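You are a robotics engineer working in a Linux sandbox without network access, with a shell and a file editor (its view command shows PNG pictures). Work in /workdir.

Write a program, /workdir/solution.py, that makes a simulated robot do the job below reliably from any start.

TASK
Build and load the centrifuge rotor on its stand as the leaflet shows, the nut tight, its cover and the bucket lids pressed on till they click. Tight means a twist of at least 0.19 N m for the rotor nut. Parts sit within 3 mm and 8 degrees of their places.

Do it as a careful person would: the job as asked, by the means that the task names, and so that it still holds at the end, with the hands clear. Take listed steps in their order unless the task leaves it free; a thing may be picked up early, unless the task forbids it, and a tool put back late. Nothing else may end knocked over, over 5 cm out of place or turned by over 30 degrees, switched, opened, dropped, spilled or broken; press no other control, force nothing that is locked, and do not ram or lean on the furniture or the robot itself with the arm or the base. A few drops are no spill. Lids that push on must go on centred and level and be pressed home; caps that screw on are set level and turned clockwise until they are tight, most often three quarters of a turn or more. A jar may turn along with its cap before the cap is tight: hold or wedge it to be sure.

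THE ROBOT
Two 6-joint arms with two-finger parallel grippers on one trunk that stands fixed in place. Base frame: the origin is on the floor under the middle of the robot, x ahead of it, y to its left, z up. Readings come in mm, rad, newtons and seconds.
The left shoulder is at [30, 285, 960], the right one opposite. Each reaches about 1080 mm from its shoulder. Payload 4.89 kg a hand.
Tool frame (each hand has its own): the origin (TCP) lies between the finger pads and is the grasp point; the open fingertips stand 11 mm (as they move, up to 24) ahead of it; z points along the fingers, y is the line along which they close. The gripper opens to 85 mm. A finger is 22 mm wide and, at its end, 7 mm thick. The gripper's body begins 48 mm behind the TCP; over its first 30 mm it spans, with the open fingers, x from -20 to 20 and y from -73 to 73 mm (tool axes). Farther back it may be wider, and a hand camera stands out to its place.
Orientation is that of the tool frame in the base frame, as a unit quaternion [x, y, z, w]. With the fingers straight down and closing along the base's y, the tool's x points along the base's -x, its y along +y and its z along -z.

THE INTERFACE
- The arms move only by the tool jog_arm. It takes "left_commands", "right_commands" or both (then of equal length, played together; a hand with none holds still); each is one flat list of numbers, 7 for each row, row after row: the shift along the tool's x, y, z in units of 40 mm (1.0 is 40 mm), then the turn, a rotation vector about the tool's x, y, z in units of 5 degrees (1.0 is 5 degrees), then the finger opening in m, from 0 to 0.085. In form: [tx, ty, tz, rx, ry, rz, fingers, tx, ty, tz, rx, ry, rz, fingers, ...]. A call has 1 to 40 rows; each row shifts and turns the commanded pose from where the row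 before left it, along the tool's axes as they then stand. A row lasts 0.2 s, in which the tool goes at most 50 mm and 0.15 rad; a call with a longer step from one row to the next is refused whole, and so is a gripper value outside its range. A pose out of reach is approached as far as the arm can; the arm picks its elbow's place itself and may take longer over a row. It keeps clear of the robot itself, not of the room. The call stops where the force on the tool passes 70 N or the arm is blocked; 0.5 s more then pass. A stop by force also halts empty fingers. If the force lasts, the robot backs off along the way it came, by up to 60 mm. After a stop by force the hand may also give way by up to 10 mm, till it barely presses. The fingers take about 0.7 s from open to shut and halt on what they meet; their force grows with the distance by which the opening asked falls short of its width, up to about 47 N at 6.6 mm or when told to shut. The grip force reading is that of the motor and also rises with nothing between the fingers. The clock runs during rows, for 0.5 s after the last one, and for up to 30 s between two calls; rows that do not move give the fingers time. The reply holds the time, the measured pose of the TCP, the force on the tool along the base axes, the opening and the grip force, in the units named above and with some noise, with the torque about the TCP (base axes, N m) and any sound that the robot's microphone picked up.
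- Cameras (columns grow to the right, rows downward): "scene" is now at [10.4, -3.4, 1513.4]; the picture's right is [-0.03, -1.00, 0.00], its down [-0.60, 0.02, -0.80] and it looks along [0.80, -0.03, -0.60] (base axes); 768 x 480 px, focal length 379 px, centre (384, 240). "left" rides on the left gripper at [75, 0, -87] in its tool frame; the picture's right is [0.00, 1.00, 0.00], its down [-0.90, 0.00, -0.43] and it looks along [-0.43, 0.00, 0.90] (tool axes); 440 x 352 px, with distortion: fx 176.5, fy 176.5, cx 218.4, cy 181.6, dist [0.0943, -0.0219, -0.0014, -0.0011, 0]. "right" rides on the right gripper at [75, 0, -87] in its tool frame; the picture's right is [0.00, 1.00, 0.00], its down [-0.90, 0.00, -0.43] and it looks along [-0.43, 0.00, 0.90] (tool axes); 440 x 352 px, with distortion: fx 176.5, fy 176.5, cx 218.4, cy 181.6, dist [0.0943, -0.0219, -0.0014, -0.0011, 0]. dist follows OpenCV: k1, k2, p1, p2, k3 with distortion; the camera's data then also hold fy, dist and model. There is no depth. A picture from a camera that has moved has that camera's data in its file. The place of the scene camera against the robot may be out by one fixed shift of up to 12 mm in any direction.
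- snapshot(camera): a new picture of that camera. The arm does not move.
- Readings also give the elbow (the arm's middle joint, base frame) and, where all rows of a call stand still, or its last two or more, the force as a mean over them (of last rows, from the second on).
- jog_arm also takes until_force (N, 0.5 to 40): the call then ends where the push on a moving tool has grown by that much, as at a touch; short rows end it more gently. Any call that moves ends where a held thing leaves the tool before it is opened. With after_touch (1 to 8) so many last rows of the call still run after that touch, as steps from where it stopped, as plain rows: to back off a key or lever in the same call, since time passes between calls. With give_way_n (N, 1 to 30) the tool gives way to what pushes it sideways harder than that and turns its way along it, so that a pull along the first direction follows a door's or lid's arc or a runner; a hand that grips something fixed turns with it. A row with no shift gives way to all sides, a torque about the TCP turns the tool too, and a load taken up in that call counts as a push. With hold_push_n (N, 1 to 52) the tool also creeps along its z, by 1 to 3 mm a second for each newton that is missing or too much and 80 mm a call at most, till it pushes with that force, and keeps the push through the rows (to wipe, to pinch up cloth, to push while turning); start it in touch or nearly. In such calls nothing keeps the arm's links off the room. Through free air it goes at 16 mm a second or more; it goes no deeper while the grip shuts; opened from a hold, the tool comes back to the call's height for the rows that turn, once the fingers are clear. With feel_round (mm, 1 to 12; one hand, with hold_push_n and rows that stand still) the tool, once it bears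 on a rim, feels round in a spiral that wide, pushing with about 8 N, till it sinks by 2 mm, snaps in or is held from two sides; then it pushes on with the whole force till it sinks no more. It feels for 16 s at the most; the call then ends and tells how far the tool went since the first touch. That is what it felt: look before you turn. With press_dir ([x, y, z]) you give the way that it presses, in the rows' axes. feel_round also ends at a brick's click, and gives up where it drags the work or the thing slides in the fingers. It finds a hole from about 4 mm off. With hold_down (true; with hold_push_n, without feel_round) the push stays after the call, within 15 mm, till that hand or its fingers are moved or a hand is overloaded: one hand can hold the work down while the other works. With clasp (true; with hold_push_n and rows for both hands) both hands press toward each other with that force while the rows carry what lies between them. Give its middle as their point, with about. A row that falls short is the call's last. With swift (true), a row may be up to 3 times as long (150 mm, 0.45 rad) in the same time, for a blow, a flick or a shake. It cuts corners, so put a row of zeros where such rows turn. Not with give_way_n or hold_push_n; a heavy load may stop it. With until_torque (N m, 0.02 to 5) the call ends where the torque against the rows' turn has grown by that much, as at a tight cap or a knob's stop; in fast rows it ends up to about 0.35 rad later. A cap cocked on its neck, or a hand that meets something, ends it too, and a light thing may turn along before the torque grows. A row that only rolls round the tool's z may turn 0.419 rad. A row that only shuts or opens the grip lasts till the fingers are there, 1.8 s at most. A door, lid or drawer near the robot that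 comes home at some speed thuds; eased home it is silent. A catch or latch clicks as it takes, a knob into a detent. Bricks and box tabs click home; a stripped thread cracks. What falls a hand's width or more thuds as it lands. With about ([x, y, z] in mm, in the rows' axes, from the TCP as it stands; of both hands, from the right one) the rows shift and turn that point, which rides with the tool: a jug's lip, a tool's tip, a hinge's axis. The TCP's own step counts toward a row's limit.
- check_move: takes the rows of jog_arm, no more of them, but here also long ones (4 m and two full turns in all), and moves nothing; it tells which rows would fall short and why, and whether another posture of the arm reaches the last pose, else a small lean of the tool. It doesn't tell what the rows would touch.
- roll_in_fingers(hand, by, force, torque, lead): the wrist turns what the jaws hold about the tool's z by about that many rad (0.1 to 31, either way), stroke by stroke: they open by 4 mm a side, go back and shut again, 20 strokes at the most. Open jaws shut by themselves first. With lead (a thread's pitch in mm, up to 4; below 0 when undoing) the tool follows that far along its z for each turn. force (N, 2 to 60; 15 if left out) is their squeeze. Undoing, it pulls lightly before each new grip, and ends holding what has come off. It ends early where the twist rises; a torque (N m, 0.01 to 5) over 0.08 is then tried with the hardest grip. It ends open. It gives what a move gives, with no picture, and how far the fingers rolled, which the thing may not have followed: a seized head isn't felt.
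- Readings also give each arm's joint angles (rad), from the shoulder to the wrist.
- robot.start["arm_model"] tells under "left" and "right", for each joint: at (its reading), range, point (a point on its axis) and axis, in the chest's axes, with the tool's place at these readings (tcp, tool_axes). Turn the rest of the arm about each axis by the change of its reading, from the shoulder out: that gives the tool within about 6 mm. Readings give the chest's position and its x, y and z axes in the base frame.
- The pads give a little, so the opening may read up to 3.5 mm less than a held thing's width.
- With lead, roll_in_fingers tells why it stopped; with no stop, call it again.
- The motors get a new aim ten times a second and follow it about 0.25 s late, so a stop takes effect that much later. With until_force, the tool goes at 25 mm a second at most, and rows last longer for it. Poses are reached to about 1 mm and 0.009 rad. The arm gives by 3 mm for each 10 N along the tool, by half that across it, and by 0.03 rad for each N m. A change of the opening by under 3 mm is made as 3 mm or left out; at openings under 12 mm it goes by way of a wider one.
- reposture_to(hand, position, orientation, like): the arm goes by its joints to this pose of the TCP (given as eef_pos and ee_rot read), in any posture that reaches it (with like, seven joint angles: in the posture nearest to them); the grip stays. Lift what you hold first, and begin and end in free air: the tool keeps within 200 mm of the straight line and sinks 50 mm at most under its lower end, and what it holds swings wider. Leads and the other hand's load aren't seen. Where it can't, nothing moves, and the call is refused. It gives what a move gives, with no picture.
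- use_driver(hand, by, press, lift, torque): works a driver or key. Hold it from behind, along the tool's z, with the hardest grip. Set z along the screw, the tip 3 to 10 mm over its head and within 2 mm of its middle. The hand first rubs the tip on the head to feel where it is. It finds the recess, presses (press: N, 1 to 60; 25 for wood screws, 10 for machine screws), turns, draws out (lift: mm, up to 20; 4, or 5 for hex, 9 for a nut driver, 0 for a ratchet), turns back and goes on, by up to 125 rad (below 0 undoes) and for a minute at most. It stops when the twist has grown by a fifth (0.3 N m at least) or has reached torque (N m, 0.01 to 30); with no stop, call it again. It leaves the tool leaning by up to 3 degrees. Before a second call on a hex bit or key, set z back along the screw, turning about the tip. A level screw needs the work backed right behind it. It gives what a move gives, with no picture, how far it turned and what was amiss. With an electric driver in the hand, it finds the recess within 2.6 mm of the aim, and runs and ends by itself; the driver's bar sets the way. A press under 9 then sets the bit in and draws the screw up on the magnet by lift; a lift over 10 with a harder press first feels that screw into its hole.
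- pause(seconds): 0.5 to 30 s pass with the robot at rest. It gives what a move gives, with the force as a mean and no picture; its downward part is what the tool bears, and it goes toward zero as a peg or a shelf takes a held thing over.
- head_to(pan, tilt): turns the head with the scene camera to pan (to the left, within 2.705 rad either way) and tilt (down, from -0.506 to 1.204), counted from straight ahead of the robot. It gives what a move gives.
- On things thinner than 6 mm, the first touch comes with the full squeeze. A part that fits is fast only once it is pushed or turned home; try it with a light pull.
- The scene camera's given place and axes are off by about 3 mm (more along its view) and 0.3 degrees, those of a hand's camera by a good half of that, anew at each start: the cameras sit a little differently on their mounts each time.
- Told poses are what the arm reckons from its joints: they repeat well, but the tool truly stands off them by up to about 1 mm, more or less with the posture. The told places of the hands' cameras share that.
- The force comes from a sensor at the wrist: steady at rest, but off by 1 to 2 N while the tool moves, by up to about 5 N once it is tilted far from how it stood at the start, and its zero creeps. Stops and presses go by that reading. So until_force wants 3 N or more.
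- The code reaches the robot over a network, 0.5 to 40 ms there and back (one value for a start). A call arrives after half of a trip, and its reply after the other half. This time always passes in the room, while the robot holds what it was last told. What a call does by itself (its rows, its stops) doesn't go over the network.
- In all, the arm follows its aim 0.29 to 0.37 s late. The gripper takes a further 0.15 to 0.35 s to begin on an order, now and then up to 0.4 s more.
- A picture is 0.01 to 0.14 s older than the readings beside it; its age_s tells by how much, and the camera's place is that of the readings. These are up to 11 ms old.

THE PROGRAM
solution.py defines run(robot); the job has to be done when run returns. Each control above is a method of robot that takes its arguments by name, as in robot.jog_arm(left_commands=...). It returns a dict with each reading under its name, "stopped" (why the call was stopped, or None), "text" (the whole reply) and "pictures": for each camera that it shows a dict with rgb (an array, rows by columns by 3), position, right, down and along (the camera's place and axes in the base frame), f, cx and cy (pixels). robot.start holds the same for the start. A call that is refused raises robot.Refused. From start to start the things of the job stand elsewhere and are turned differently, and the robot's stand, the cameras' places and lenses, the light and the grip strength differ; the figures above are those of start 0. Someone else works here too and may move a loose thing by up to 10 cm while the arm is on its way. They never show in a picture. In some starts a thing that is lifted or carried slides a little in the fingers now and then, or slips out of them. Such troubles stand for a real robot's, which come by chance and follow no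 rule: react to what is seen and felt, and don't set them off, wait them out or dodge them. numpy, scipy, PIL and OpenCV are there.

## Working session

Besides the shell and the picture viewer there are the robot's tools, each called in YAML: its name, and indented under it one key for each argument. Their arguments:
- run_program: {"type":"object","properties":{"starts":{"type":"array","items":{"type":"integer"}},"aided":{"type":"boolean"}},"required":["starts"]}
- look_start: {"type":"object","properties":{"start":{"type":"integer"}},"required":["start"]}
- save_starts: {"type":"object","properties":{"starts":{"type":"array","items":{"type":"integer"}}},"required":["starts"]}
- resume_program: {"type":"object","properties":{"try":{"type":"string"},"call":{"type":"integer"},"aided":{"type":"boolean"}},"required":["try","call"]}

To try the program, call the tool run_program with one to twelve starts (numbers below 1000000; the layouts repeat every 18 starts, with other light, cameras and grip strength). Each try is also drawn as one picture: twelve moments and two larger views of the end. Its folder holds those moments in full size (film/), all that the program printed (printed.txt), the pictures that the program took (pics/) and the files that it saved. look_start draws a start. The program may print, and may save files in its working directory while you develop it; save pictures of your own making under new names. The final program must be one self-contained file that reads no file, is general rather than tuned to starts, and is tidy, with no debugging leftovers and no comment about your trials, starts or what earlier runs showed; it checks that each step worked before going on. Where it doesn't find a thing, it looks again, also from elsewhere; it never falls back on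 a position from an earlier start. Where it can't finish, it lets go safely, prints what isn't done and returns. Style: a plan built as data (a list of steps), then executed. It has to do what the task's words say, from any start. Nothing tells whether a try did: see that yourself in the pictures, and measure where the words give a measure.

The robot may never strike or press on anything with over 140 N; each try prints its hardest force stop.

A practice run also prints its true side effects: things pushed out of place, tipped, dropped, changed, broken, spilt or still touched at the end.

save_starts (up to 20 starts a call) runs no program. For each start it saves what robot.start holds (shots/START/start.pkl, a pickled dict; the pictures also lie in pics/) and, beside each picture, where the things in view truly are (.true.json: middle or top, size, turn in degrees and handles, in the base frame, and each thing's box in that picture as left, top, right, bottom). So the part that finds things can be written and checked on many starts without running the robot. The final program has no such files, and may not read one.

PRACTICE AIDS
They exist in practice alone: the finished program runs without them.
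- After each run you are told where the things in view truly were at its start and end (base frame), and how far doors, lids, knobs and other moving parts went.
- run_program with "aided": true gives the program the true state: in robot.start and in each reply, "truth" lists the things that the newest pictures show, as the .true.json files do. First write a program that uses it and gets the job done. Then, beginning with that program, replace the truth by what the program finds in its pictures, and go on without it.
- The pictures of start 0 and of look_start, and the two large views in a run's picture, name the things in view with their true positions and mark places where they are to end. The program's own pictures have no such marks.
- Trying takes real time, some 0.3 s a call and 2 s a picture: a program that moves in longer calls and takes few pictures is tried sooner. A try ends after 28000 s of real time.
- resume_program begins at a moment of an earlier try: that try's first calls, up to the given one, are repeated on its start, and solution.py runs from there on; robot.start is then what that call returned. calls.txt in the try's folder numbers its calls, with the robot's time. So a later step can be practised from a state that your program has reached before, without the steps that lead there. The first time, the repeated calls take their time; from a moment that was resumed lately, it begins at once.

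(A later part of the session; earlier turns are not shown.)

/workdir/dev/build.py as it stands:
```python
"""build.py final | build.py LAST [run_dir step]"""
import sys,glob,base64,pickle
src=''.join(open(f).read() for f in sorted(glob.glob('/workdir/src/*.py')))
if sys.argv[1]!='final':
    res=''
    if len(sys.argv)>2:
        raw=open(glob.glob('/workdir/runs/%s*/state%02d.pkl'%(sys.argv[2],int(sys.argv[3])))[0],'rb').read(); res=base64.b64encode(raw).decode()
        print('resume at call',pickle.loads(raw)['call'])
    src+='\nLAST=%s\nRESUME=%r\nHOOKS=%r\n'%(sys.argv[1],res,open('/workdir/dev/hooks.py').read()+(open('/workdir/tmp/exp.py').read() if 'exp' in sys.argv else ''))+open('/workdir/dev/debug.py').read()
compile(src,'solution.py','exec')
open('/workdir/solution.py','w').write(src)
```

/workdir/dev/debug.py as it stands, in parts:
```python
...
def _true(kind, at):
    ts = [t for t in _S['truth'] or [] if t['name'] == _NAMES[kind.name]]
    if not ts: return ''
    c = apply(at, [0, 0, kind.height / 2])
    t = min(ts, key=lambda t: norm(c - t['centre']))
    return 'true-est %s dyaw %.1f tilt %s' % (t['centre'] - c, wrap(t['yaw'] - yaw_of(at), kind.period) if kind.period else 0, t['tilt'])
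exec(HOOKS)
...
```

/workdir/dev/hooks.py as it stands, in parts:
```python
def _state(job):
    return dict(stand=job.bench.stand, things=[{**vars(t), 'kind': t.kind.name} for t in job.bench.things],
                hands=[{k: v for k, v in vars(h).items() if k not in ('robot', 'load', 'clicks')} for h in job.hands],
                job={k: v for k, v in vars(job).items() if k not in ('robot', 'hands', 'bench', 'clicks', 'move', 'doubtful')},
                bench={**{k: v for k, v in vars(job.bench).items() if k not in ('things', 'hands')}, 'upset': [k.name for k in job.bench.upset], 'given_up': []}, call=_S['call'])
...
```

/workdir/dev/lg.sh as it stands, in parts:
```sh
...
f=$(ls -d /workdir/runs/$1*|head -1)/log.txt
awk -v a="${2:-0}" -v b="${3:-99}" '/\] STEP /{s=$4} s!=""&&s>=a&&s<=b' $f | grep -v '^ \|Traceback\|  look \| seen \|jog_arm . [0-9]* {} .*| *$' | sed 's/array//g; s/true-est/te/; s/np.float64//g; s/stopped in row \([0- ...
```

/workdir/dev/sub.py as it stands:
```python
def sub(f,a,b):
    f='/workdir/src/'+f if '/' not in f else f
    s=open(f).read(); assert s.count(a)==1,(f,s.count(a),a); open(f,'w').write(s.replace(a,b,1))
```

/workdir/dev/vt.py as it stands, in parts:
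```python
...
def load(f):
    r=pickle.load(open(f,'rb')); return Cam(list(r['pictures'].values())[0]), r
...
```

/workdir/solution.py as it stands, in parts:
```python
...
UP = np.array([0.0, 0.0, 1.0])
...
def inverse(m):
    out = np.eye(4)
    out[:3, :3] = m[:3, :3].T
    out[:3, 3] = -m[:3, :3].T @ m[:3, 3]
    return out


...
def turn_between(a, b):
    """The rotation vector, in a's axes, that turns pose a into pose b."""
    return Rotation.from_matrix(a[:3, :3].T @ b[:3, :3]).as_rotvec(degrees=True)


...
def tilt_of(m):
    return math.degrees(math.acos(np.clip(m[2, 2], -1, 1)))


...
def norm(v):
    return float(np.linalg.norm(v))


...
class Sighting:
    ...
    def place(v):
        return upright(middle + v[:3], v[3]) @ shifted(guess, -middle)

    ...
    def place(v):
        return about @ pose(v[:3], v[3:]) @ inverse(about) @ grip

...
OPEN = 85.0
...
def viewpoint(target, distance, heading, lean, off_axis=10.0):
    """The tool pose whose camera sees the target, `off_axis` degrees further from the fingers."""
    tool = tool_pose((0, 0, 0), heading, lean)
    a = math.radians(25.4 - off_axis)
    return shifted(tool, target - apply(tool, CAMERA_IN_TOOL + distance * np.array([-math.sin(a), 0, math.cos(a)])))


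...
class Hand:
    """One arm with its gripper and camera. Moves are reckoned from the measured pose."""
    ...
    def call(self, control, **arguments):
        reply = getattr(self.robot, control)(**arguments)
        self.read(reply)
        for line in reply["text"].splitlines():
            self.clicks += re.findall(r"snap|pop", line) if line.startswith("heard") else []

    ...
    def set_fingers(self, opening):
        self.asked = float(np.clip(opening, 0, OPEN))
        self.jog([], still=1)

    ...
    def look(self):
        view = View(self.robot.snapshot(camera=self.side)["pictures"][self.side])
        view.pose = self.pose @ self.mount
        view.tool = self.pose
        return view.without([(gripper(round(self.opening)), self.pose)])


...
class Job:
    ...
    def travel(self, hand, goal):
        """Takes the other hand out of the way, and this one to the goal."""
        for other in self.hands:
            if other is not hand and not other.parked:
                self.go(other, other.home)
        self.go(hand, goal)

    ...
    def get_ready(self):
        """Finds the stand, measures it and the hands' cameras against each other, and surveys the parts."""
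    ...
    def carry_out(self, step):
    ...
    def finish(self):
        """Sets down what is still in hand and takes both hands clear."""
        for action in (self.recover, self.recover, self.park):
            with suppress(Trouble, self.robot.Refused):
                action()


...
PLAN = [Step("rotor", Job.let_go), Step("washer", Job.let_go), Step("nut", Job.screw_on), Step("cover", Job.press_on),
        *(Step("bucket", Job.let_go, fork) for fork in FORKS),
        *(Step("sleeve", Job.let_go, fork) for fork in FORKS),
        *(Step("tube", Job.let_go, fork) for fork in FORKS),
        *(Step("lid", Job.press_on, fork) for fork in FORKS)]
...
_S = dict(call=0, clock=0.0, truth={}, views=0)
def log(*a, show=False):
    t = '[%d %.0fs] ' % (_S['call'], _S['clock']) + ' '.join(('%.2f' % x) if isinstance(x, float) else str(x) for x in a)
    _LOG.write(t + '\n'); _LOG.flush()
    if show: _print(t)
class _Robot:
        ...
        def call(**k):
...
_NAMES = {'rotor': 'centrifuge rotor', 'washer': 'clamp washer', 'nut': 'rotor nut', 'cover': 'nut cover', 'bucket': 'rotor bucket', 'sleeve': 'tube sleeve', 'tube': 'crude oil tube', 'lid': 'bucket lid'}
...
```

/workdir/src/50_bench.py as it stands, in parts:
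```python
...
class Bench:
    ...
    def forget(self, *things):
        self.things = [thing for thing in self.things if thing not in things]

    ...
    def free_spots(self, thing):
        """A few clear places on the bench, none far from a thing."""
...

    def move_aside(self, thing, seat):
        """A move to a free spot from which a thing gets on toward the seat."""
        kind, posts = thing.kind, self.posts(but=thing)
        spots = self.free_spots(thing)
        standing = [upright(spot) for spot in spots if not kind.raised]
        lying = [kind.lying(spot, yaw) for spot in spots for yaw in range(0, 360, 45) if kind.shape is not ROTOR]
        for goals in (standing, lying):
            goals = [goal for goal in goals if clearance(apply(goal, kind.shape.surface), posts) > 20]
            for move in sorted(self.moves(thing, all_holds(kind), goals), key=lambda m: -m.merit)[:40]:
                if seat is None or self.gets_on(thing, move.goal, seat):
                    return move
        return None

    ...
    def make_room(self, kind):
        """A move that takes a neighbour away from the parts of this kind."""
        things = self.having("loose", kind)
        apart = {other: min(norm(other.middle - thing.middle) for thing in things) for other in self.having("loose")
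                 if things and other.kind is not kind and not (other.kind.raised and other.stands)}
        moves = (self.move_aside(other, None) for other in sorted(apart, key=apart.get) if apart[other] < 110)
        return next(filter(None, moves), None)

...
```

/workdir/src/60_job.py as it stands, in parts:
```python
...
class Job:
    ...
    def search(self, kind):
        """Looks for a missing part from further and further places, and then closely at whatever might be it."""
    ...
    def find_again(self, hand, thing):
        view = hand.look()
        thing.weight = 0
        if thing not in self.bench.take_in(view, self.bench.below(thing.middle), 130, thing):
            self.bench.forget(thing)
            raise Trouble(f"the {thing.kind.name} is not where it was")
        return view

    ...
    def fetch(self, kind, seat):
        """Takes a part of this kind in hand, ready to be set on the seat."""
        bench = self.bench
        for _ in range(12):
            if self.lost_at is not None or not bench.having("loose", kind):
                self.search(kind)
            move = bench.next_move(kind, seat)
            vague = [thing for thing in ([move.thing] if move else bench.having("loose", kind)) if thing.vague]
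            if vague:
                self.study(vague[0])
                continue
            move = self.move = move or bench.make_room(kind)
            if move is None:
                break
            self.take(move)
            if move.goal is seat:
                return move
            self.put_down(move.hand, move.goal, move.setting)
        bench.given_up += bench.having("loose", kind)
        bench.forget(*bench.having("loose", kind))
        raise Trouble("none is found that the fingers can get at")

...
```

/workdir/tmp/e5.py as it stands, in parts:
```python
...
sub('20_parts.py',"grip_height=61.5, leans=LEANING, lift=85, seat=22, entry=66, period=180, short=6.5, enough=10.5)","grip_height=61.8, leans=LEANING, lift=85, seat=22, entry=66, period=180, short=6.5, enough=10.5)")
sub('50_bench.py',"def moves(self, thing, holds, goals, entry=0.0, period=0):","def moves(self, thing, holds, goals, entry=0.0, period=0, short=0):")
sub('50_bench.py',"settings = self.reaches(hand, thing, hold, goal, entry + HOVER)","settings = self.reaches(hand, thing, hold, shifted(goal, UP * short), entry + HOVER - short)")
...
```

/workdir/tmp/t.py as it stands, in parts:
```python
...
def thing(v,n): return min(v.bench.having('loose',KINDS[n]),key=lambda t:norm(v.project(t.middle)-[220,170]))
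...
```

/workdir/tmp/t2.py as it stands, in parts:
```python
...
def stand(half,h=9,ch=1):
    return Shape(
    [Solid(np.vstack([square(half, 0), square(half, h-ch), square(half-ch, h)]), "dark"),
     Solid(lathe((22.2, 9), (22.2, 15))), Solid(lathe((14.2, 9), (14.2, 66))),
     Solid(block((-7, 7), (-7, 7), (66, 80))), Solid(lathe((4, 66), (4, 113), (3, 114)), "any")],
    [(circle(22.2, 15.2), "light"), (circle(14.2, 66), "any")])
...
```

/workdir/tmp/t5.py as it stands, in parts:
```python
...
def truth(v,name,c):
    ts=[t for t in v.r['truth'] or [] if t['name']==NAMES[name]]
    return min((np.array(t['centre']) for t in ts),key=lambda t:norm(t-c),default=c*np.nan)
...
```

View /workdir/runs/026_start14/film.png

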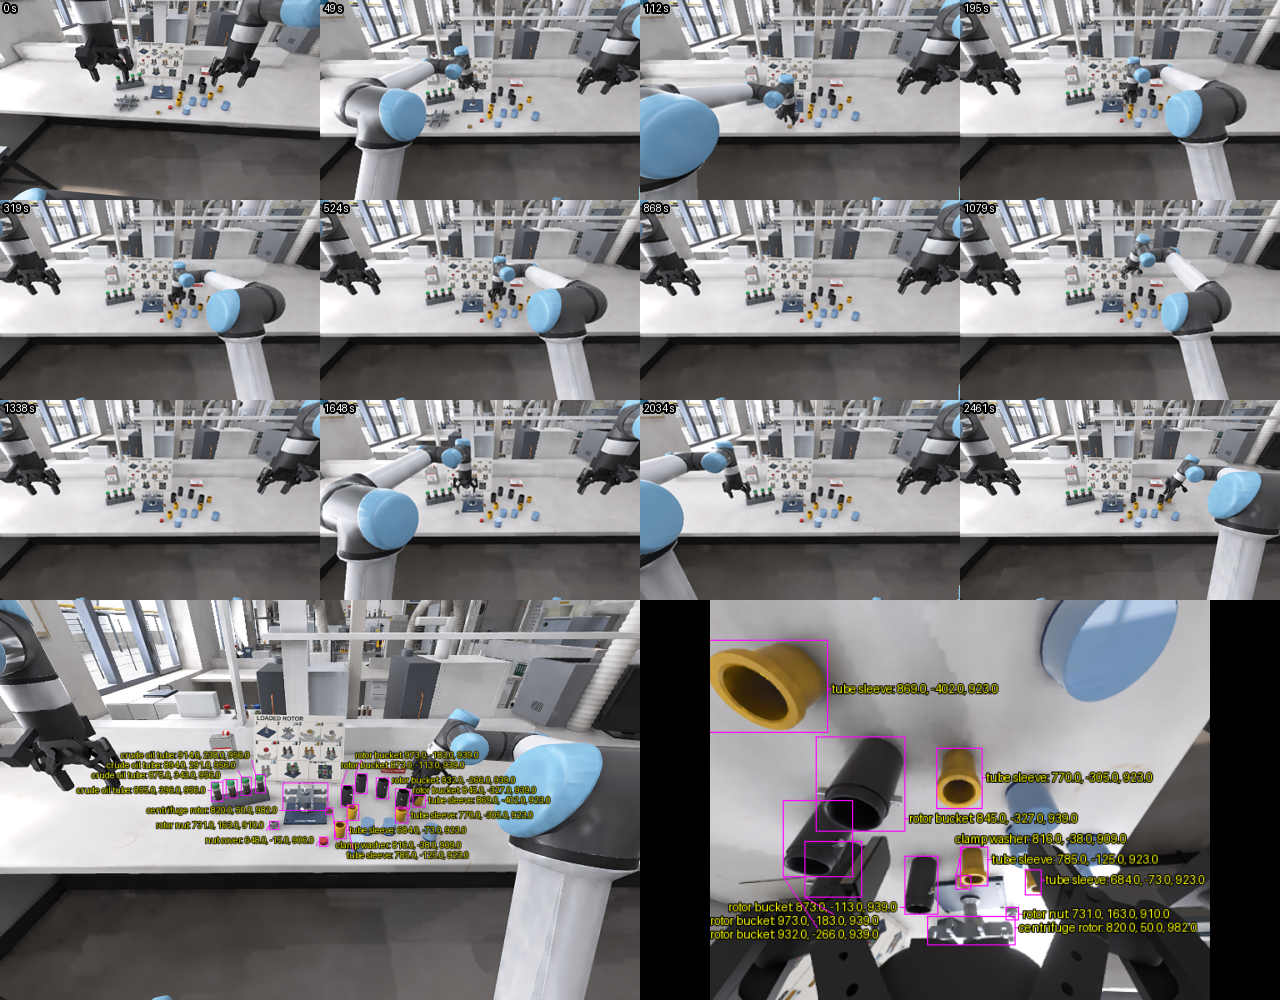

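```bash
cd /workdir && cat > tmp/e6.py <<'EOF'
import sys; sys.path.insert(0,'/workdir/dev')
from sub import sub
sub('50_bench.py','''    def move_aside(self, thing, seat):
        """A move to a free spot from which a thing gets on toward the seat."""
        kind, posts = thing.kind, self.posts(but=thing)
        spots = self.free_spots(thing)
''','''    def move_aside(self, thing, seat=None, away_from=()):
        """A move to a free spot from which a thing gets on toward the seat."""
        kind, posts = thing.kind, self.posts(but=thing)
        spots = [spot for spot in self.free_spots(thing) if all(norm(spot - other.middle) > 130 for other in away_from)]
''')
sub('50_bench.py',"self.move_aside(other, None) for other in","self.move_aside(other, away_from=things) for other in")
EOF
python3 tmp/e6.py; cat > tmp/exp.py <<'EOF'
import random
_D = dict(R=None, tried=0)
def print(*a): log('TROUBLE', *a)
_jog = Hand.jog
def _dropjog(self, poses, still=2, **o):
    poses = list(poses); job = _S['job']
    if self.load and _D['R'] and not o and self.load.goal[2, 3] > job.bench.stand[2, 3] + 20 and tilt_of(self.load.goal) < 5:
        seat = self.load.goal[:2, 3]
        near = [k for k, p in enumerate(poses) if norm(p[:2, 3] - seat) < _D['R'] and k > 2]
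        if near and len(poses) > 8:
            k = near[0]; poses = (poses + [poses[-1]] * 4)[:k + 3][-40:] if k + 3 <= 40 else None
            if poses:
                rows, last = [], self.pose
                for i, t in enumerate(poses):
                    rows += [*(inverse(last) @ t)[:3, 3] / 40, *turn_between(last, t) / 5, (self.load.hold.width + 8) / 1000 if i >= k - 1 else 0.0]; last = t
                self.call('jog_arm', **{self.side + '_commands': [float(v) for v in rows]})
                self.call('pause', seconds=1)
                load, self.load = self.load, None; self.set_fingers(0); self.load = load
                log('DROPPED', load.thing.kind.name, 'R', _D['R'], self.place - job.bench.stand[:3, 3]); _D['R'] = None; _D['dropped'] = load
                raise _Dropped()
    return _jog(self, poses, still, **o)
Hand.jog = _dropjog
class _Dropped(Exception): pass
def experiment(job, robot, L, R):
    rng = random.Random(round(sum(robot.start['left_eef_pos']) * 10) + SEED)
    job.get_ready(); B = job.bench; dead = set(); strays = []
    for k, step in enumerate(PLAN):
        kind = step.kind
        log('STEP', k, step.part, step.fork)
        if step.fork is not None and step.fork in dead: continue
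        if k: _D['R'] = rng.choice([15, 30, 50, 70, 90, 120, 150])
        try:
            job.carry_out(step); _D['R'] = None; continue
        except _Dropped: pass
        except Trouble as e: log('FAILED', k, e, show=True); return
        mv = _D['dropped']; mv.hand.load = None; B.forget(mv.thing); job.lost_at = mv.hand.place.copy(); job.move = None
        B.upset.add(kind); truth = {}
        for hand, heading, lean in ((L, -65, 38), (L, -20, 20), (R, 65, 38), (R, 10, 38))[::1 if mv.hand is L else -1]:
            hand.asked = OPEN; job.travel(hand, viewpoint(B.stand[:3, 3] + UP * 40, 290, heading, lean, 5)); hand.look()
            for t in _S['truth']:
                if t['name'] == _NAMES[kind.name]: truth[tuple(t['centre'])] = t
        known = [t.middle for t in B.things if t.kind is kind and t.state != 'unsure'] + strays
        new = [t for t in truth.values() if all(norm(np.array(t['centre']) - m) > 12 for m in known)]
        rel = [(np.array(t['centre']) - [820, 50, 900], t['tilt'], t['yaw']) for t in new]
        near = [r for r in rel if max(abs(r[0][:2])) < 105]
        log('LANDED', k, kind.name, step.fork, 'NEAR' if near else 'open', [(r[0].tolist(), r[1], r[2]) for r in rel])
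        pickle.dump({**_state(job), 'step': k}, open('state%02d.pkl' % k, 'wb'))
        ok = False
        if not near and not (step.fork is None and None in dead):
            try: job.carry_out(step); ok = True
            except Trouble as e: log('GAVEUP', k, e); job.finish()
        if not ok:
            dead.add(step.fork); strays += [r[0] + [820, 50, 900] for r in rel]; job.lost_at = None
            object.__setattr__(kind, 'count', kind.count - 1)
            B.forget(*[t for t in B.things if t.kind is kind and t.state != 'fitted' and not t.stands])
            if step.fork is not None and step.part == 'bucket': dead.discard(step.fork) if False else None
    log('END', show=True)
ATTEMPTS = 5
SEED = 1
EOF
python3 dev/build.py 20 2>&1; sed -i 's/if len(sys.argv)>2:/if len(sys.argv)>3:/' dev/build.py; python3 dev/build.py 20 exp; tail -c 300 solution.py | head -3; grep -c _Dropped solution.py
```

```text
  job.carry_out(step)
        pickle.dump({**_state(job), 'step': LAST}, open('state%02d.pkl' % LAST, 'wb'))
        if LAST == 20: job.finish()
1
```

run_program:
  starts: [0,4,5,9,10,11,12,13]
  aided: true

```text
start 0: the program ran to its end; ended at 881 s after 293 calls; force stops 0; side effects: none; picture: runs/027_start0/film.png
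truly, at the start (base frame, mm): centrifuge rotor middle [693.0, 324.0, 916.0], turned -81.0 degrees; clamp washer middle [697.0, 80.0, 903.0], turned -97.0 degrees; rotor bucket middle [967.0, -128.0, 939.0], turned -112.0 degrees; tube sleeve middle [868.0, -181.0, 923.0], turned -119.0 degrees; crude oil tube middle [854.0, 449.0, 956.0], turned -67.0 degrees; rotor bucket middle [977.0, -231.0, 939.0], turned -100.0 degrees; tube sleeve middle [789.0, -131.0, 923.0], turned -98.0 degrees; crude oil tube middle [876.0, 397.0, 956.0], turned -67.0 degrees; rotor bucket middle [931.0, -310.0, 939.0], turned -95.0 degrees; tube sleeve middle [823.0, -263.0, 923.0], turned -91.0 degrees; crude oil tube middle [898.0, 346.0, 956.0], turned -67.0 degrees; rotor bucket middle [847.0, -429.0, 939.0], turned -113.0 degrees; tube sleeve middle [746.0, -260.0, 923.0], turned -100.0 degrees; crude oil tube middle [920.0, 295.0, 956.0], turned -67.0 degrees; rotor nut middle [736.0, 168.0, 910.0], turned -83.0 degrees; nut cover middle [717.0, -48.0, 906.0], turned -66.0 degrees
truly, at the end (base frame, mm): centrifuge rotor middle [820.0, 50.0, 983.0], turned -91.0 degrees; clamp washer middle [728.0, -1.0, 908.0], turned 164.0 degrees; rotor bucket middle [1040.0, -87.0, 922.0], turned -103.0 degrees; tube sleeve middle [868.0, -181.0, 923.0], turned -119.0 degrees; crude oil tube middle [854.0, 449.0, 956.0], turned -67.0 degrees; rotor bucket middle [976.0, -115.0, 923.0], turned 1.0 degrees; tube sleeve middle [789.0, -131.0, 923.0], turned -98.0 degrees; crude oil tube middle [876.0, 397.0, 956.0], turned -67.0 degrees; rotor bucket middle [886.0, 48.0, 960.0], turned -2.0 degrees; tube sleeve middle [823.0, -263.0, 923.0], turned -91.0 degrees; crude oil tube middle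 [898.0, 346.0, 956.0], turned -67.0 degrees; rotor bucket middle [822.0, 116.0, 959.0], turned -92.0 degrees; tube sleeve middle [746.0, -260.0, 923.0], turned -100.0 degrees; crude oil tube middle [920.0, 295.0, 956.0], turned -67.0 degrees; rotor nut middle [726.0, 168.0, 914.0], turned 43.0 degrees; nut cover middle [716.0, -37.0, 906.0], turned -77.0 degrees
[293 880s] FAILED 6 the bucket could not be fitted

start 4: the program ran to its end; ended at 1269 s after 376 calls; force stops 0; side effects: none; picture: runs/027_start4/film.png
truly, at the start (base frame, mm): centrifuge rotor middle [717.0, 297.0, 916.0], turned -92.0 degrees; clamp washer middle [745.0, 175.0, 903.0], turned -118.0 degrees; rotor bucket middle [865.0, -116.0, 939.0], turned -62.0 degrees; tube sleeve middle [780.0, -128.0, 923.0], turned -84.0 degrees; crude oil tube middle [941.0, 349.0, 956.0], turned -116.0 degrees; rotor bucket middle [883.0, -205.0, 939.0], turned -88.0 degrees; tube sleeve middle [773.0, -228.0, 923.0], turned -57.0 degrees; crude oil tube middle [917.0, 299.0, 956.0], turned -116.0 degrees; rotor bucket middle [884.0, -290.0, 939.0], turned -90.0 degrees; tube sleeve middle [771.0, -299.0, 923.0], turned -103.0 degrees; crude oil tube middle [893.0, 248.0, 956.0], turned -116.0 degrees; rotor bucket middle [892.0, -425.0, 939.0], turned -93.0 degrees; tube sleeve middle [796.0, -374.0, 923.0], turned -111.0 degrees; crude oil tube middle [869.0, 198.0, 956.0], turned -116.0 degrees; rotor nut middle [638.0, 45.0, 910.0], turned -111.0 degrees; nut cover middle [703.0, 51.0, 906.0], turned -77.0 degrees
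truly, at the end (base frame, mm): 
[376 1269s] FAILED 6 the bucket could not be fitted

start 5: the program ran to its end; ended at 1978 s after 568 calls; force stops 0; side effects: cf cover on the floor; picture: runs/027_start5/film.png
truly, at the start (base frame, mm): centrifuge rotor middle [692.0, 346.0, 916.0], turned -95.0 degrees; clamp washer middle [596.0, 53.0, 903.0], turned -58.0 degrees; rotor bucket middle [894.0, -113.0, 939.0], turned -107.0 degrees; tube sleeve middle [761.0, -116.0, 923.0], turned -55.0 degrees; crude oil tube middle [901.0, 451.0, 956.0], turned -112.0 degrees; rotor bucket middle [859.0, -224.0, 939.0], turned -102.0 degrees; tube sleeve middle [749.0, -224.0, 923.0], turned -105.0 degrees; crude oil tube middle [881.0, 399.0, 956.0], turned -112.0 degrees; rotor bucket middle [963.0, -207.0, 939.0], turned -117.0 degrees; tube sleeve middle [760.0, -301.0, 923.0], turned -77.0 degrees; crude oil tube middle [860.0, 347.0, 956.0], turned -112.0 degrees; rotor bucket middle [969.0, -394.0, 939.0], turned -94.0 degrees; tube sleeve middle [766.0, -394.0, 923.0], turned -122.0 degrees; crude oil tube middle [840.0, 295.0, 956.0], turned -112.0 degrees; rotor nut middle [672.0, 179.0, 910.0], turned -62.0 degrees; nut cover middle [627.0, -41.0, 906.0], turned -58.0 degrees
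truly, at the end (base frame, mm): centrifuge rotor middle [820.0, 50.0, 982.0], turned -89.0 degrees; clamp washer middle [820.0, 50.0, 1001.0], turned 37.0 degrees; rotor bucket middle [831.0, -66.0, 923.0], turned -79.0 degrees; tube sleeve middle [714.0, -125.0, 923.0], turned -56.0 degrees; crude oil tube middle [901.0, 451.0, 956.0], turned -112.0 degrees; rotor bucket middle [819.0, 116.0, 961.0], turned -89.0 degrees; tube sleeve middle [749.0, -224.0, 923.0], turned -105.0 degrees; crude oil tube middle [881.0, 399.0, 956.0], turned -112.0 degrees; rotor bucket middle [974.0, 68.0, 923.0], turned -32.0 degrees; tube sleeve middle [760.0, -301.0, 923.0], turned -77.0 degrees; crude oil tube middle [860.0, 347.0, 956.0], turned -112.0 degrees; rotor bucket middle [822.0, -15.0, 961.0], turned 92.0 degrees; tube sleeve middle [766.0, -394.0, 923.0], turned -122.0 degrees; crude oil tube middle [840.0, 295.0, 956.0], turned -112.0 degrees; rotor nut middle [703.0, 48.0, 914.0], turned 137.0 degrees; nut cover middle [1121.0, 596.0, 14.0], turned 80.0 degrees
[568 1978s] FAILED 7 the bucket could not be fitted

start 9: the program ran to its end; ended at 1342 s after 412 calls; force stops 0; side effects: none; picture: runs/027_start9/film.png
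truly, at the start (base frame, mm): centrifuge rotor middle [686.0, 344.0, 916.0], turned -83.0 degrees; clamp washer middle [633.0, 110.0, 903.0], turned -63.0 degrees; rotor bucket middle [880.0, -126.0, 939.0], turned -111.0 degrees; tube sleeve middle [728.0, -71.0, 923.0], turned -83.0 degrees; crude oil tube middle [869.0, 419.0, 956.0], turned -92.0 degrees; rotor bucket middle [852.0, -205.0, 939.0], turned -101.0 degrees; tube sleeve middle [738.0, -183.0, 923.0], turned -86.0 degrees; crude oil tube middle [867.0, 363.0, 956.0], turned -92.0 degrees; rotor bucket middle [958.0, -267.0, 939.0], turned -120.0 degrees; tube sleeve middle [686.0, -284.0, 923.0], turned -114.0 degrees; crude oil tube middle [865.0, 307.0, 956.0], turned -92.0 degrees; rotor bucket middle [849.0, -345.0, 939.0], turned -127.0 degrees; tube sleeve middle [770.0, -272.0, 923.0], turned -101.0 degrees; crude oil tube middle [863.0, 251.0, 956.0], turned -92.0 degrees; rotor nut middle [696.0, 103.0, 910.0], turned -77.0 degrees; nut cover middle [616.0, 11.0, 906.0], turned -53.0 degrees
truly, at the end (base frame, mm): centrifuge rotor middle [820.0, 50.0, 983.0], turned -90.0 degrees; clamp washer middle [791.0, 62.0, 992.0], turned -55.0 degrees; rotor bucket middle [941.0, 70.0, 923.0], turned -127.0 degrees; tube sleeve middle [728.0, -71.0, 923.0], turned -83.0 degrees; crude oil tube middle [869.0, 419.0, 956.0], turned -92.0 degrees; rotor bucket middle [886.0, 50.0, 959.0], turned 0.0 degrees; tube sleeve middle [738.0, -183.0, 923.0], turned -86.0 degrees; crude oil tube middle [867.0, 363.0, 956.0], turned -92.0 degrees; rotor bucket middle [914.0, 248.0, 923.0], turned 172.0 degrees; tube sleeve middle [686.0, -284.0, 923.0], turned -114.0 degrees; crude oil tube middle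 [865.0, 307.0, 956.0], turned -92.0 degrees; rotor bucket middle [820.0, 116.0, 959.0], turned -90.0 degrees; tube sleeve middle [770.0, -272.0, 923.0], turned -101.0 degrees; crude oil tube middle [863.0, 251.0, 956.0], turned -92.0 degrees; rotor nut middle [602.0, 113.0, 914.0], turned 116.0 degrees; nut cover middle [770.0, -43.0, 911.0], turned -10.0 degrees
[412 1342s] FAILED 6 the bucket could not be fitted

start 10: the program ran to its end; ended at 2066 s after 711 calls; force stops 0; side effects: cf cover on the floor; picture: runs/027_start10/film.png
truly, at the start (base frame, mm): centrifuge rotor middle [697.0, 284.0, 916.0], turned -80.0 degrees; clamp washer middle [674.0, 68.0, 903.0], turned -97.0 degrees; rotor bucket middle [938.0, -100.0, 939.0], turned -79.0 degrees; tube sleeve middle [835.0, -132.0, 923.0], turned -117.0 degrees; crude oil tube middle [847.0, 369.0, 956.0], turned -61.0 degrees; rotor bucket middle [884.0, -228.0, 939.0], turned -84.0 degrees; tube sleeve middle [764.0, -108.0, 923.0], turned -93.0 degrees; crude oil tube middle [873.0, 320.0, 956.0], turned -61.0 degrees; rotor bucket middle [893.0, -306.0, 939.0], turned -67.0 degrees; tube sleeve middle [759.0, -193.0, 923.0], turned -69.0 degrees; crude oil tube middle [900.0, 271.0, 956.0], turned -61.0 degrees; rotor bucket middle [904.0, -397.0, 939.0], turned -76.0 degrees; tube sleeve middle [718.0, -321.0, 923.0], turned -104.0 degrees; crude oil tube middle [927.0, 222.0, 956.0], turned -61.0 degrees; rotor nut middle [695.0, 129.0, 910.0], turned -93.0 degrees; nut cover middle [600.0, -57.0, 906.0], turned -124.0 degrees
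truly, at the end (base frame, mm): centrifuge rotor middle [820.0, 50.0, 983.0], turned -90.0 degrees; clamp washer middle [784.0, 39.0, 913.0], turned -100.0 degrees; rotor bucket middle [759.0, -155.0, 922.0], turned 3.0 degrees; tube sleeve middle [821.0, -17.0, 983.0], turned -158.0 degrees; crude oil tube middle [821.0, -17.0, 977.0], turned -91.0 degrees; rotor bucket middle [656.0, -24.0, 923.0], turned 127.0 degrees; tube sleeve middle [710.0, -190.0, 919.0], turned 148.0 degrees; crude oil tube middle [1101.0, -354.0, 914.0], turned 145.0 degrees; rotor bucket middle [820.0, -16.0, 959.0], turned 90.0 degrees; tube sleeve middle [810.0, -118.0, 923.0], turned 6.0 degrees; crude oil tube middle [888.0, 49.0, 978.0], turned -62.0 degrees; rotor bucket middle [886.0, 50.0, 959.0], turned 0.0 degrees; tube sleeve middle [887.0, 49.0, 984.0], turned -85.0 degrees; crude oil tube middle [995.0, 240.0, 914.0], turned 28.0 degrees; rotor nut middle [723.0, -115.0, 914.0], turned -85.0 degrees; nut cover middle [438.0, 505.0, 7.0], turned -87.0 degrees
[711 2066s] END

start 11: the program ran to its end; ended at 2990 s after 1071 calls; force stops 0; side effects: none; picture: runs/027_start11/film.png
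truly, at the start (base frame, mm): centrifuge rotor middle [705.0, 308.0, 916.0], turned -104.0 degrees; clamp washer middle [644.0, 88.0, 903.0], turned -87.0 degrees; rotor bucket middle [871.0, -99.0, 939.0], turned -72.0 degrees; tube sleeve middle [692.0, -36.0, 923.0], turned -71.0 degrees; crude oil tube middle [891.0, 369.0, 956.0], turned -101.0 degrees; rotor bucket middle [879.0, -215.0, 939.0], turned -115.0 degrees; tube sleeve middle [660.0, -189.0, 923.0], turned -56.0 degrees; crude oil tube middle [881.0, 314.0, 956.0], turned -101.0 degrees; rotor bucket middle [991.0, -262.0, 939.0], turned -82.0 degrees; tube sleeve middle [879.0, -295.0, 923.0], turned -66.0 degrees; crude oil tube middle [871.0, 259.0, 956.0], turned -101.0 degrees; rotor bucket middle [1002.0, -359.0, 939.0], turned -136.0 degrees; tube sleeve middle [776.0, -321.0, 923.0], turned -89.0 degrees; crude oil tube middle [860.0, 204.0, 956.0], turned -101.0 degrees; rotor nut middle [720.0, 164.0, 910.0], turned -121.0 degrees; nut cover middle [671.0, 25.0, 906.0], turned -103.0 degrees
truly, at the end (base frame, mm): centrifuge rotor middle [820.0, 50.0, 982.0], turned -88.0 degrees; clamp washer middle [772.0, 34.0, 913.0], turned -96.0 degrees; rotor bucket middle [886.0, 51.0, 961.0], turned 1.0 degrees; tube sleeve middle [635.0, 18.0, 925.0], turned 70.0 degrees; crude oil tube middle [994.0, 79.0, 914.0], turned -166.0 degrees; rotor bucket middle [818.0, 115.0, 961.0], turned 92.0 degrees; crude oil tube middle [1028.0, 242.0, 914.0], turned 173.0 degrees; rotor bucket middle [823.0, -16.0, 961.0], turned -88.0 degrees; tube sleeve middle [887.0, 51.0, 985.0], turned -47.0 degrees; rotor bucket middle [753.0, 47.0, 961.0], turned -178.0 degrees; tube sleeve middle [822.0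, -16.0, 985.0], turned 88.0 degrees; crude oil tube middle [945.0, 110.0, 914.0], turned 154.0 degrees; rotor nut middle [680.0, 164.0, 910.0], turned -144.0 degrees; nut cover middle [661.0, 24.0, 906.0], turned -106.0 degrees; bucket lid middle [780.0, 85.0, 1012.0], turned -65.0 degrees; bucket lid middle [818.0, 115.0, 1014.0], turned -68.0 degrees
[1071 2990s] END

start 12: the program ran to its end; ended at 1387 s after 416 calls; force stops 0; side effects: cf nut on the floor; cf cover on the floor; picture: runs/027_start12/film.png
truly, at the start (base frame, mm): centrifuge rotor middle [692.0, 266.0, 916.0], turned -66.0 degrees; clamp washer middle [684.0, 123.0, 903.0], turned -81.0 degrees; rotor bucket middle [862.0, -138.0, 939.0], turned -77.0 degrees; tube sleeve middle [695.0, -149.0, 923.0], turned -101.0 degrees; crude oil tube middle [870.0, 445.0, 956.0], turned -96.0 degrees; rotor bucket middle [953.0, -192.0, 939.0], turned -108.0 degrees; tube sleeve middle [769.0, -190.0, 923.0], turned -116.0 degrees; crude oil tube middle [864.0, 389.0, 956.0], turned -96.0 degrees; rotor bucket middle [932.0, -280.0, 939.0], turned -122.0 degrees; tube sleeve middle [850.0, -271.0, 923.0], turned -78.0 degrees; crude oil tube middle [858.0, 334.0, 956.0], turned -96.0 degrees; rotor bucket middle [911.0, -411.0, 939.0], turned -122.0 degrees; tube sleeve middle [819.0, -343.0, 923.0], turned -112.0 degrees; crude oil tube middle [852.0, 278.0, 956.0], turned -96.0 degrees; rotor nut middle [628.0, 48.0, 910.0], turned -60.0 degrees; nut cover middle [693.0, 34.0, 906.0], turned -70.0 degrees
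truly, at the end (base frame, mm): centrifuge rotor middle [820.0, 50.0, 982.0], turned -90.0 degrees; clamp washer middle [820.0, 50.0, 1001.0], turned -110.0 degrees; rotor bucket middle [862.0, -138.0, 939.0], turned -77.0 degrees; tube sleeve middle [695.0, -149.0, 923.0], turned -101.0 degrees; crude oil tube middle [870.0, 445.0, 956.0], turned -96.0 degrees; rotor bucket middle [953.0, -192.0, 939.0], turned -108.0 degrees; tube sleeve middle [769.0, -190.0, 923.0], turned -116.0 degrees; crude oil tube middle [864.0, 389.0, 956.0], turned -96.0 degrees; rotor bucket middle [932.0, -280.0, 939.0], turned -122.0 degrees; tube sleeve middle [850.0, -271.0, 923.0], turned -78.0 degrees; crude oil tube middle [858.0, 334.0, 956.0], turned -96.0 degrees; rotor bucket middle [911.0, -411.0, 939.0], turned -122.0 degrees; tube sleeve middle [819.0, -343.0, 923.0], turned -112.0 degrees; crude oil tube middle [852.0, 278.0, 956.0], turned -96.0 degrees; rotor nut middle [501.0, -313.0, 14.0], turned 175.0 degrees; nut cover middle [748.0, -41.0, 7.0], turned -106.0 degrees
[416 1387s] FAILED 3 the cover could not be fitted

start 13: the program ran to its end; ended at 3132 s after 1093 calls; force stops 0; side effects: cf tube1 on the floor; cf tube1 was dropped, not set down; cf tube4 was dropped, not set down; cf nut was dropped, not set down; cf bucket1 was dropped, not set down; picture: runs/027_start13/film.png
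truly, at the start (base frame, mm): centrifuge rotor middle [693.0, 269.0, 916.0], turned -103.0 degrees; clamp washer middle [690.0, 41.0, 903.0], turned -94.0 degrees; rotor bucket middle [878.0, -121.0, 939.0], turned -46.0 degrees; tube sleeve middle [752.0, -125.0, 923.0], turned -114.0 degrees; crude oil tube middle [873.0, 395.0, 956.0], turned -68.0 degrees; rotor bucket middle [844.0, -205.0, 939.0], turned -104.0 degrees; tube sleeve middle [740.0, -229.0, 923.0], turned -100.0 degrees; crude oil tube middle [894.0, 343.0, 956.0], turned -68.0 degrees; rotor bucket middle [840.0, -275.0, 939.0], turned -89.0 degrees; tube sleeve middle [738.0, -315.0, 923.0], turned -104.0 degrees; crude oil tube middle [916.0, 291.0, 956.0], turned -68.0 degrees; rotor bucket middle [872.0, -399.0, 939.0], turned -101.0 degrees; tube sleeve middle [762.0, -425.0, 923.0], turned -74.0 degrees; crude oil tube middle [937.0, 240.0, 956.0], turned -68.0 degrees; rotor nut middle [727.0, -56.0, 910.0], turned -121.0 degrees; nut cover middle [659.0, -43.0, 906.0], turned -95.0 degrees
truly, at the end (base frame, mm): centrifuge rotor middle [820.0, 50.0, 982.0], turned -92.0 degrees; clamp washer middle [820.0, 50.0, 1001.0], turned -102.0 degrees; rotor bucket middle [754.0, 53.0, 961.0], turned 178.0 degrees; tube sleeve middle [887.0, 48.0, 985.0], turned -26.0 degrees; crude oil tube middle [339.0, 151.0, 14.0], turned -59.0 degrees; rotor bucket middle [818.0, -16.0, 961.0], turned -92.0 degrees; rotor bucket middle [823.0, 116.0, 961.0], turned 88.0 degrees; tube sleeve middle [817.0, -16.0, 985.0], turned 90.0 degrees; crude oil tube middle [816.0, 18.0, 1002.0], turned -82.0 degrees; rotor bucket middle [886.0, 48.0, 961.0], turned -2.0 degrees; tube sleeve middle [754.0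, 53.0, 985.0], turned 139.0 degrees; crude oil tube middle [901.0, 85.0, 924.0], turned -87.0 degrees; rotor nut middle [764.0, 16.0, 920.0], turned -153.0 degrees; nut cover middle [817.0, 55.0, 1010.0], turned -100.0 degrees; bucket lid middle [823.0, 116.0, 1014.0], turned -47.0 degrees; bucket lid middle [856.0, -125.0, 924.0], turned -63.0 degrees
[1093 3132s] END
```

```bash
cd /workdir; for r in runs/027*; do echo == $r; grep -h "DROPPED\|LANDED\|GAVEUP\|FAILED\|TROUBLE\|RESULT" $r/log.txt | sed 's/DROPPED \([a-z]*\) R \([0-9]*\).*/D \2/; s/RESULT \([a-z]*\).*/ok/; s/TROUBLE [a-z]*\( for fork .\)*: /T:/; s/ [0-9]*s\]/]/; s/\.0\b//g; s/none is found that the fingers can get at/none/; s/is not where it was/gone/; s/the [a-z]* could not be fitted//' | awk '{ if ($2=="D") printf "\nR%s ", $3; else if ($2=="LANDED") {$2=""; printf "%s ", $0} else {$1=""; printf "%s;", $0} } END {print ""}' | cut -c1-250; done
```

```text
== runs/027_start0
 ok;
R15 [63]  1 washer None NEAR [([-92, -51, 8], 22, 164)] 
R30 [86]  2 nut None open [([-94, 118, 14], 90, 43)] 
R120 [108]  3 cover None NEAR [([-104, -87, 6], 0, -77)] 
R90 [135]  4 bucket 0 open [([210, -136, 23], 90, -105)]  ok;
R120 [184]  5 bucket 1 open [([138, -142, 23], 90, 29)]  ok; T:none; T:the fingers missed the bucket; T:the fingers missed the bucket; T:the fingers missed the bucket; T:the fingers missed the bucket; FAILED 6;
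== runs/027_start10
 T:the rotor gone; ok;
R30 [63]  1 washer None NEAR [([-48, 5, 13], 0, -110)] 
R70 [85]  2 nut None open [([-97, -164, 14], 90, -84)] 
R30 [105]  3 cover None open [([-111, -136, 15], 90, 103)] 
R90 [128]  4 bucket 0 open [([72, -119, 22], 90, 0)]  ok; T:it has slipped out of the fingers; T:it has slipped out of the fingers;
R50 [272]  5 bucket 1 NEAR [([-59, 28, 127], 0, -88)] 
R15 [295]  6 bucket 3 open [([-4, -196, 23], 90, -16)]  ok; T:the bucket gone; T:the sleeve gone;
R15 [375]  7 bucket 2 NEAR [([-62, -200, 22], 90, 4), ([-75, -29, 126], 2, 176)]  T:the sleeve gone;
R70 [399]  8 sleeve 0 open [([-33, -293, 19], 86, -4), ([-110, -240, 19], 86, 148)]  ok; T:there is no room for the fingers beside the sleeve;
R90 [442]  10 sleeve 3 open [([-22, -157, 23], 0, 1)]  ok; T:it has slipped out of the fingers;
R150 [495]  12 tube 0 open [([175, 190, 14], 89, 28)]  ok;
R15 [535]  14 tube 3 open [([281, -404, 14], 89, 145)]  ok;
R120 [611]  16 lid 0 open []  T:the fingers met something beside the lid; T:the fingers met something beside the lid; T:the fingers met something beside the lid; T:the fingers met something beside the lid; T:the fingers met something beside the lid; 
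R90 [678]  18 lid 3 open []  T:the fingers met something beside the lid; T:the fingers met something beside the lid; T:the fingers met something beside the lid; T:the fingers met something beside the lid; T:the fingers met something beside the lid; G
== runs/027_start11
 ok;
R30 [62]  1 washer None NEAR [([-48, -16, 13], 0, -96)] 
R120 [83]  2 nut None open [([-145, 117, 10], 0, -147)] 
R150 [105]  3 cover None open [([-161, -26, 6], 0, -106)] 
R15 [127]  4 bucket 0 open [([149, -153, 23], 90, 175)]  ok;
R30 [211]  5 bucket 1 open [([136, 111, 23], 90, 136)]  ok;
R50 [286]  6 bucket 3 open [([96, -176, 23], 90, 41)]  ok;
R50 [363]  7 bucket 2 open [([-96, -264, 23], 90, -103)]  ok; T:the sleeve gone;
R120 [456]  8 sleeve 0 open [([92, -313, 23], 180, 93)]  ok;
R150 [510]  9 sleeve 1 open [([-1, -127, 23], 0, -115)]  ok;
R70 [549]  10 sleeve 3 open [([10, -136, 23], 0, -116), ([-69, -195, 19], 86, 98)]  ok;
R90 [620]  11 sleeve 2 open [([10, -136, 83], 0, -116)]  T:the sleeve gone; T:the sleeve gone; T:the sleeve gone; T:the sleeve gone; T:the sleeve gone; GAVEUP 11;
R70 [704]  12 tube 0 NEAR [([47, 52, 62], 15, -56)] 
R70 [727]  13 tube 1 open [([208, 192, 14], 89, 173)]  ok;
R90 [772]  14 tube 3 open [([174, 29, 14], 89, -166), ([125, 60, 14], 89, 154)]  T:none; T:none; T:none; T:none; T:none; GAVEUP 14;
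R30 [981]  17 lid 1 open []  T:the lid gone; T:it does not go onto its seat; ok;
== runs/027_start12
 ok;
R150 [70]  1 washer None open [([-136, 72, 3], 0, -89)]  ok;
R15 [110]  2 nut None open [([-319, -363, -886], 90, 175)]  T:the nut gone; T:the nut gone; T:the nut gone; T:the nut gone; T:the nut gone; GAVEUP 2; T:the cover gone; T:none; T:none; T:none; T:none; FAILED 3;
== runs/027_start13
 ok;
R150 [63]  1 washer None open [([-125, -23, 3], 0, -78)]  ok;
R90 [127]  2 nut None NEAR [([-56, -34, 20], 0, -153)] 
R15 [147]  3 cover None NEAR [([-1, -2, 111], 0, -98)] 
R90 [170]  4 bucket 0 open [([89, -217, 23], 90, 10)]  ok;
R50 [234]  5 bucket 1 open [([-15, -110, 27], 100, 5)]  ok;
R150 [323]  6 bucket 3 open [([27, -298, 23], 90, -169)]  ok;
R30 [426]  7 bucket 2 open [([-171, 75, 23], 90, 38)]  ok;
R15 [485]  8 sleeve 0 open [([118, -129, 23], 180, 73)]  ok;
R50 [541]  9 sleeve 1 open [([-155, -128, 19], 86, 13)]  ok;
R50 [599]  10 sleeve 3 open [([59, -157, 19], 86, 122)]  ok;
R150 [669]  11 sleeve 2 open [([-89, -216, 19], 86, 164)]  T:there is no room for the fingers beside the sleeve; ok;
R90 [738]  12 tube 0 NEAR [([53, 345, 56], 0, -68), ([81, 37, 24], 88, -86)] 
R90 [760]  13 tube 1 open [([42, 161, 14], 89, -24)]  ok;
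R50 [824]  14 tube 3 NEAR [([-4, -32, 102], 90, -82)] 
R70 [845]  15 tube 2 open [([-481, 101, -886], 89, -59)]  T:none; T:none; T:none; T:none; T:none; GAVEUP 15;
R90 [1063]  17 lid 1 open []  ok;
== runs/027_start4
 ok;
R70 [64]  1 washer None NEAR [([-90, 64, 9], 24, 44)] 
R90 [85]  2 nut None open [([-228, 76, 10], 0, 8)] 
R15 [105]  3 cover None open [([-117, 1, 52], 0, -77)] 
R30 [130]  4 bucket 0 open [([45, -166, 39], 0, -62)]  ok;
R50 [173]  5 bucket 1 open [([45, -166, 39], 0, -62), ([63, -255, 39], 0, -88), ([64, -340, 39], 0, -90)]  ok; T:none; T:none; T:there is no room for the fingers beside the bucket; T:none; T:none; FAILED 6;
== runs/027_start5
 ok;
R70 [63]  1 washer None open [([-105, -5, 3], 180, 6)]  ok;
R50 [106]  2 nut None open [([-117, -2, 14], 122, 137)]  T:the nut gone; T:the nut gone; T:the nut gone; T:the nut gone; T:the nut gone; GAVEUP 2;
R50 [243]  3 cover None open [([301, 546, -886], 90, 80)] 
R70 [269]  4 bucket 0 NEAR [([11, -100, 23], 90, -88)] 
R70 [293]  5 bucket 1 open [([154, 18, 23], 90, -32)]  ok;
R120 [333]  6 bucket 3 open [([102, -106, 23], 90, -53)]  ok; T:none; T:none; T:none; T:none; T:none; FAILED 7;
== runs/027_start9
 T:it has slipped out of the fingers; ok;
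R50 [79]  1 washer None NEAR [([-32, 11, 91], 0, -55)] 
R90 [101]  2 nut None open [([-218, 63, 14], 122, 116)] 
R30 [122]  3 cover None NEAR [([-50, -93, 11], 156, -10)]  T:it has slipped out of the fingers;
R30 [194]  4 bucket 0 open [([112, 22, 27], 82, -115)]  ok;
R30 [246]  5 bucket 1 open [([94, 198, 23], 90, 172)]  ok; T:the bucket gone; T:none; T:none; T:none; T:none; FAILED 6;
```

```bash
cd /workdir && cat > dev/seg.sh <<'EOF'
#!/bin/bash
# seg.sh run from-call to-call kind : the log between two calls, with sightings of one kind only
python3 - "$@" <<'PY'
import sys,re,glob,os
run,a,b,kind=sys.argv[1],int(sys.argv[2]),int(sys.argv[3]),sys.argv[4]
for l in open(glob.glob('/workdir/runs/%s'%run)[0]+'/log.txt'):
    m=re.match(r'\[(\d+) ',l)
    if not m or not a<=int(m.group(1))<=b: continue
    l=re.sub(r' +',' ',l.rstrip()).replace('array','').replace('true-est','te')
    if re.search(r'jog_arm . \d+ \{\} .*\|$| look | pause ',l): continue
    if ' seen ' in l:
        items=re.findall(r"\('%s', (.*?'[^']*')\)"%kind,l)
        if not items: continue
        l=l.split(' seen ')[0]+' seen '+' ; '.join(re.sub(r"dyaw \S+ |[',]",'',i) for i in items)
    l=re.sub(r' T \[[^]]*\]','',l); l=re.sub(r'stopped in row (\d+) \(\w+ hand\): the force on the tool changed by as much as was asked',r'touch@\1',l); l=re.sub(r' \d+s\]',']',l,1)
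    print(l[:int(os.environ.get('W',200))])
PY
EOF
chmod +x dev/seg.sh; dev/seg.sh 027_start0 240 275 bucket; echo; dev/seg.sh 027_start4 173 260 bucket | grep -v "grip\|sight"
```

```text
[252] seen [957.5 -91.9] 90 0.61 3.2 [ 0.5 -0.08 0.65] tilt 90
[252] studied unsure [958. -92. 922.] 90 0.61 te [ 0.5 -0.08 0.65] dyaw 88.4 tilt 90
[259] SURVEY [('l', [958.0, -92.0], 90, 0.61, 3.2)] missing True
[259] choose right bucket at [958. -92. 922.] tilt 90: h-59 l27 -> [ 896. -405. 922.] tilt 90 h-0 l20 merit 15.8
[262] seen [957.4 -92.2] 90 0.69 4.8 [0.62 0.22 0.65] tilt 90 ; [1035.9 -84.7] 90 0.92 5.7 [-0.94 -0.31 -0.29] tilt 90
[264] jog_arm r 15 {'until_force': 8} [ 957.9 -101.5 936.2] F [-0.1 1. -0.7] o 60.00 |
[268] TROUBLE bucket for fork 3: the fingers missed the bucket
[268] choose right bucket at [957. -92. 922.] tilt 90: h120 l27 -> [646. 10. 922.] tilt 90 h90 l20 merit 19.4
[271] seen [954.3 -94.0] 90 0.76 4.0 [ 0.69 0.95 -0.35] tilt 90 ; [1035.9 -84.7] 90 0.92 5.7 [ 4.06 -2.31 -0.29] tilt 90
[273] jog_arm r 15 {'until_force': 8} [ 955.5 -103.6 936. ] F [ 0.3 1.5 -0.8] o 60.40 |

[173] LANDED 5 bucket 1 open [([45.0, -166.0, 39.0], 0, -62.0), ([63.0, -255.0, 39.0], 0, -88.0), ([64.0, -340.0, 39.0], 0, -90.0)]
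[177] seen [991.1 -37.8] 90 0.82 3.9 [-126.07 -78.23 16.59] tilt 0 ; [914.1 168.7] 90 0.68 2.9 [ -49.13 -284.71 16.67] tilt 0
[179] seen [914.1 168.7] 90 0.68 2.9 [ -49.13 -284.71 16.67] tilt 0
[186] seen [991.1 -37.8] 90 0.82 3.9 [-126.07 -78.23 16.59] tilt 0 ; [850.6 152.9] 0 0.59 1.6 [ 14.4 -268.86 -0.04] tilt 0
[188] seen [992.5 -36.8] 90 0.75 3.8 [-127.52 -79.23 16.66] tilt 0
[196] seen [892.3 -425.1] 0 0.92 7.8 [-0.3 0.05 -0.14] tilt 0
[202] seen [892.3 -425.1] 0 0.92 7.8 [-0.3 0.05 -0.14] tilt 0 ; [990.8 -36.1] 90 0.91 5.0 [-125.76 -79.87 16.69] tilt 0
[206] seen [892.3 -425.1] 0 0.92 7.8 [-0.3 0.05 -0.14] tilt 0
[208] seen [892.3 -425.1] 0 0.92 7.8 [-0.3 0.05 -0.14] tilt 0
[211] seen [914.7 168.9] 90 0.57 2.5 [ -49.72 -284.92 16.67] tilt 0
[211] studied unsure [915. 169. 922.] 90 0.57 te [ -49.72 -284.92 16.67] dyaw 45.9 tilt 0
[214] SURVEY [('l', [892.0, -425.0], 0, 0.92, 7.8), ('l', [991.0, -36.0], 90, 0.91, 5.0), ('u', [915.0, 169.0], 90, 0.57, 2.5)] missing True
[214] choose right bucket at [ 892. -425. 939.] tilt 0: h20 l20 -> [818. 116. 922.] tilt 0 h22 l20 merit 21.7
[216] seen [893.0 -425.3] 0 0.83 6.3 [-1.03 0.35 0.15] tilt 0
[216] studied loose [ 893. -425. 939.] 0 0.83 te [-1.03 0.35 0.15] dyaw -0.9 tilt 0
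[216] choose right bucket at [ 893. -425. 939.] tilt 0: h18 l20 -> [818. 116. 922.] tilt 0 h22 l20 merit 21.0
[218] seen [893.1 -425.0] 0 0.89 7.1 [-1.1 0.03 0.15] tilt 0
[220] jog_arm r 10 {'until_force': 8} [ 892.1 -425.4 985.5] F [ 0. -1. 0.2] o 61.20 |
[229] jog_arm r 31 {'until_force': 6} [ 819.7 117.2 1014.2] F [ 0. -0.9 -0.1] o 44.70 |
[230] lowered True 7.53
[233] RESULT bucket 1 []
[233] STEP 6 bucket 3
[233] choose None
[235] seen [993.1 -37.9] 90 0.71 3.6 [-128.15 -78.15 16.69] tilt 0
[235] studied loose [993. -38. 922.] 90 0.71 te [-128.15 -78.15 16.69] dyaw 26.7 tilt 0
[235] choose None
[235] choose ROOM None
[235] TROUBLE bucket for fork 3: none is found that the fingers can get at
[237] seen [989.8 -36.7] 90 0.61 2.9 [-124.82 -79.27 16.63] tilt 0
[239] seen [992.4 -36.8] 90 0.73 3.6 [-127.4 -79.22 16.64] tilt 0
[250] seen [992.4 -40.1] 90 0.94 4.1 [-127.38 -75.88 16.62] tilt 0 ; [914.5 168.6] 90 0.68 3.0 [ -49.46 -284.59 16.72] tilt 0
[253] seen [991.5 -36.4] 90 0.89 4.8 [-126.5 -79.62 16.7 ] tilt 0<stdin>:12: DeprecationWarning: 'count' is passed as positional argument
<stdin>:12: DeprecationWarning: 'count' is passed as positional argument
```

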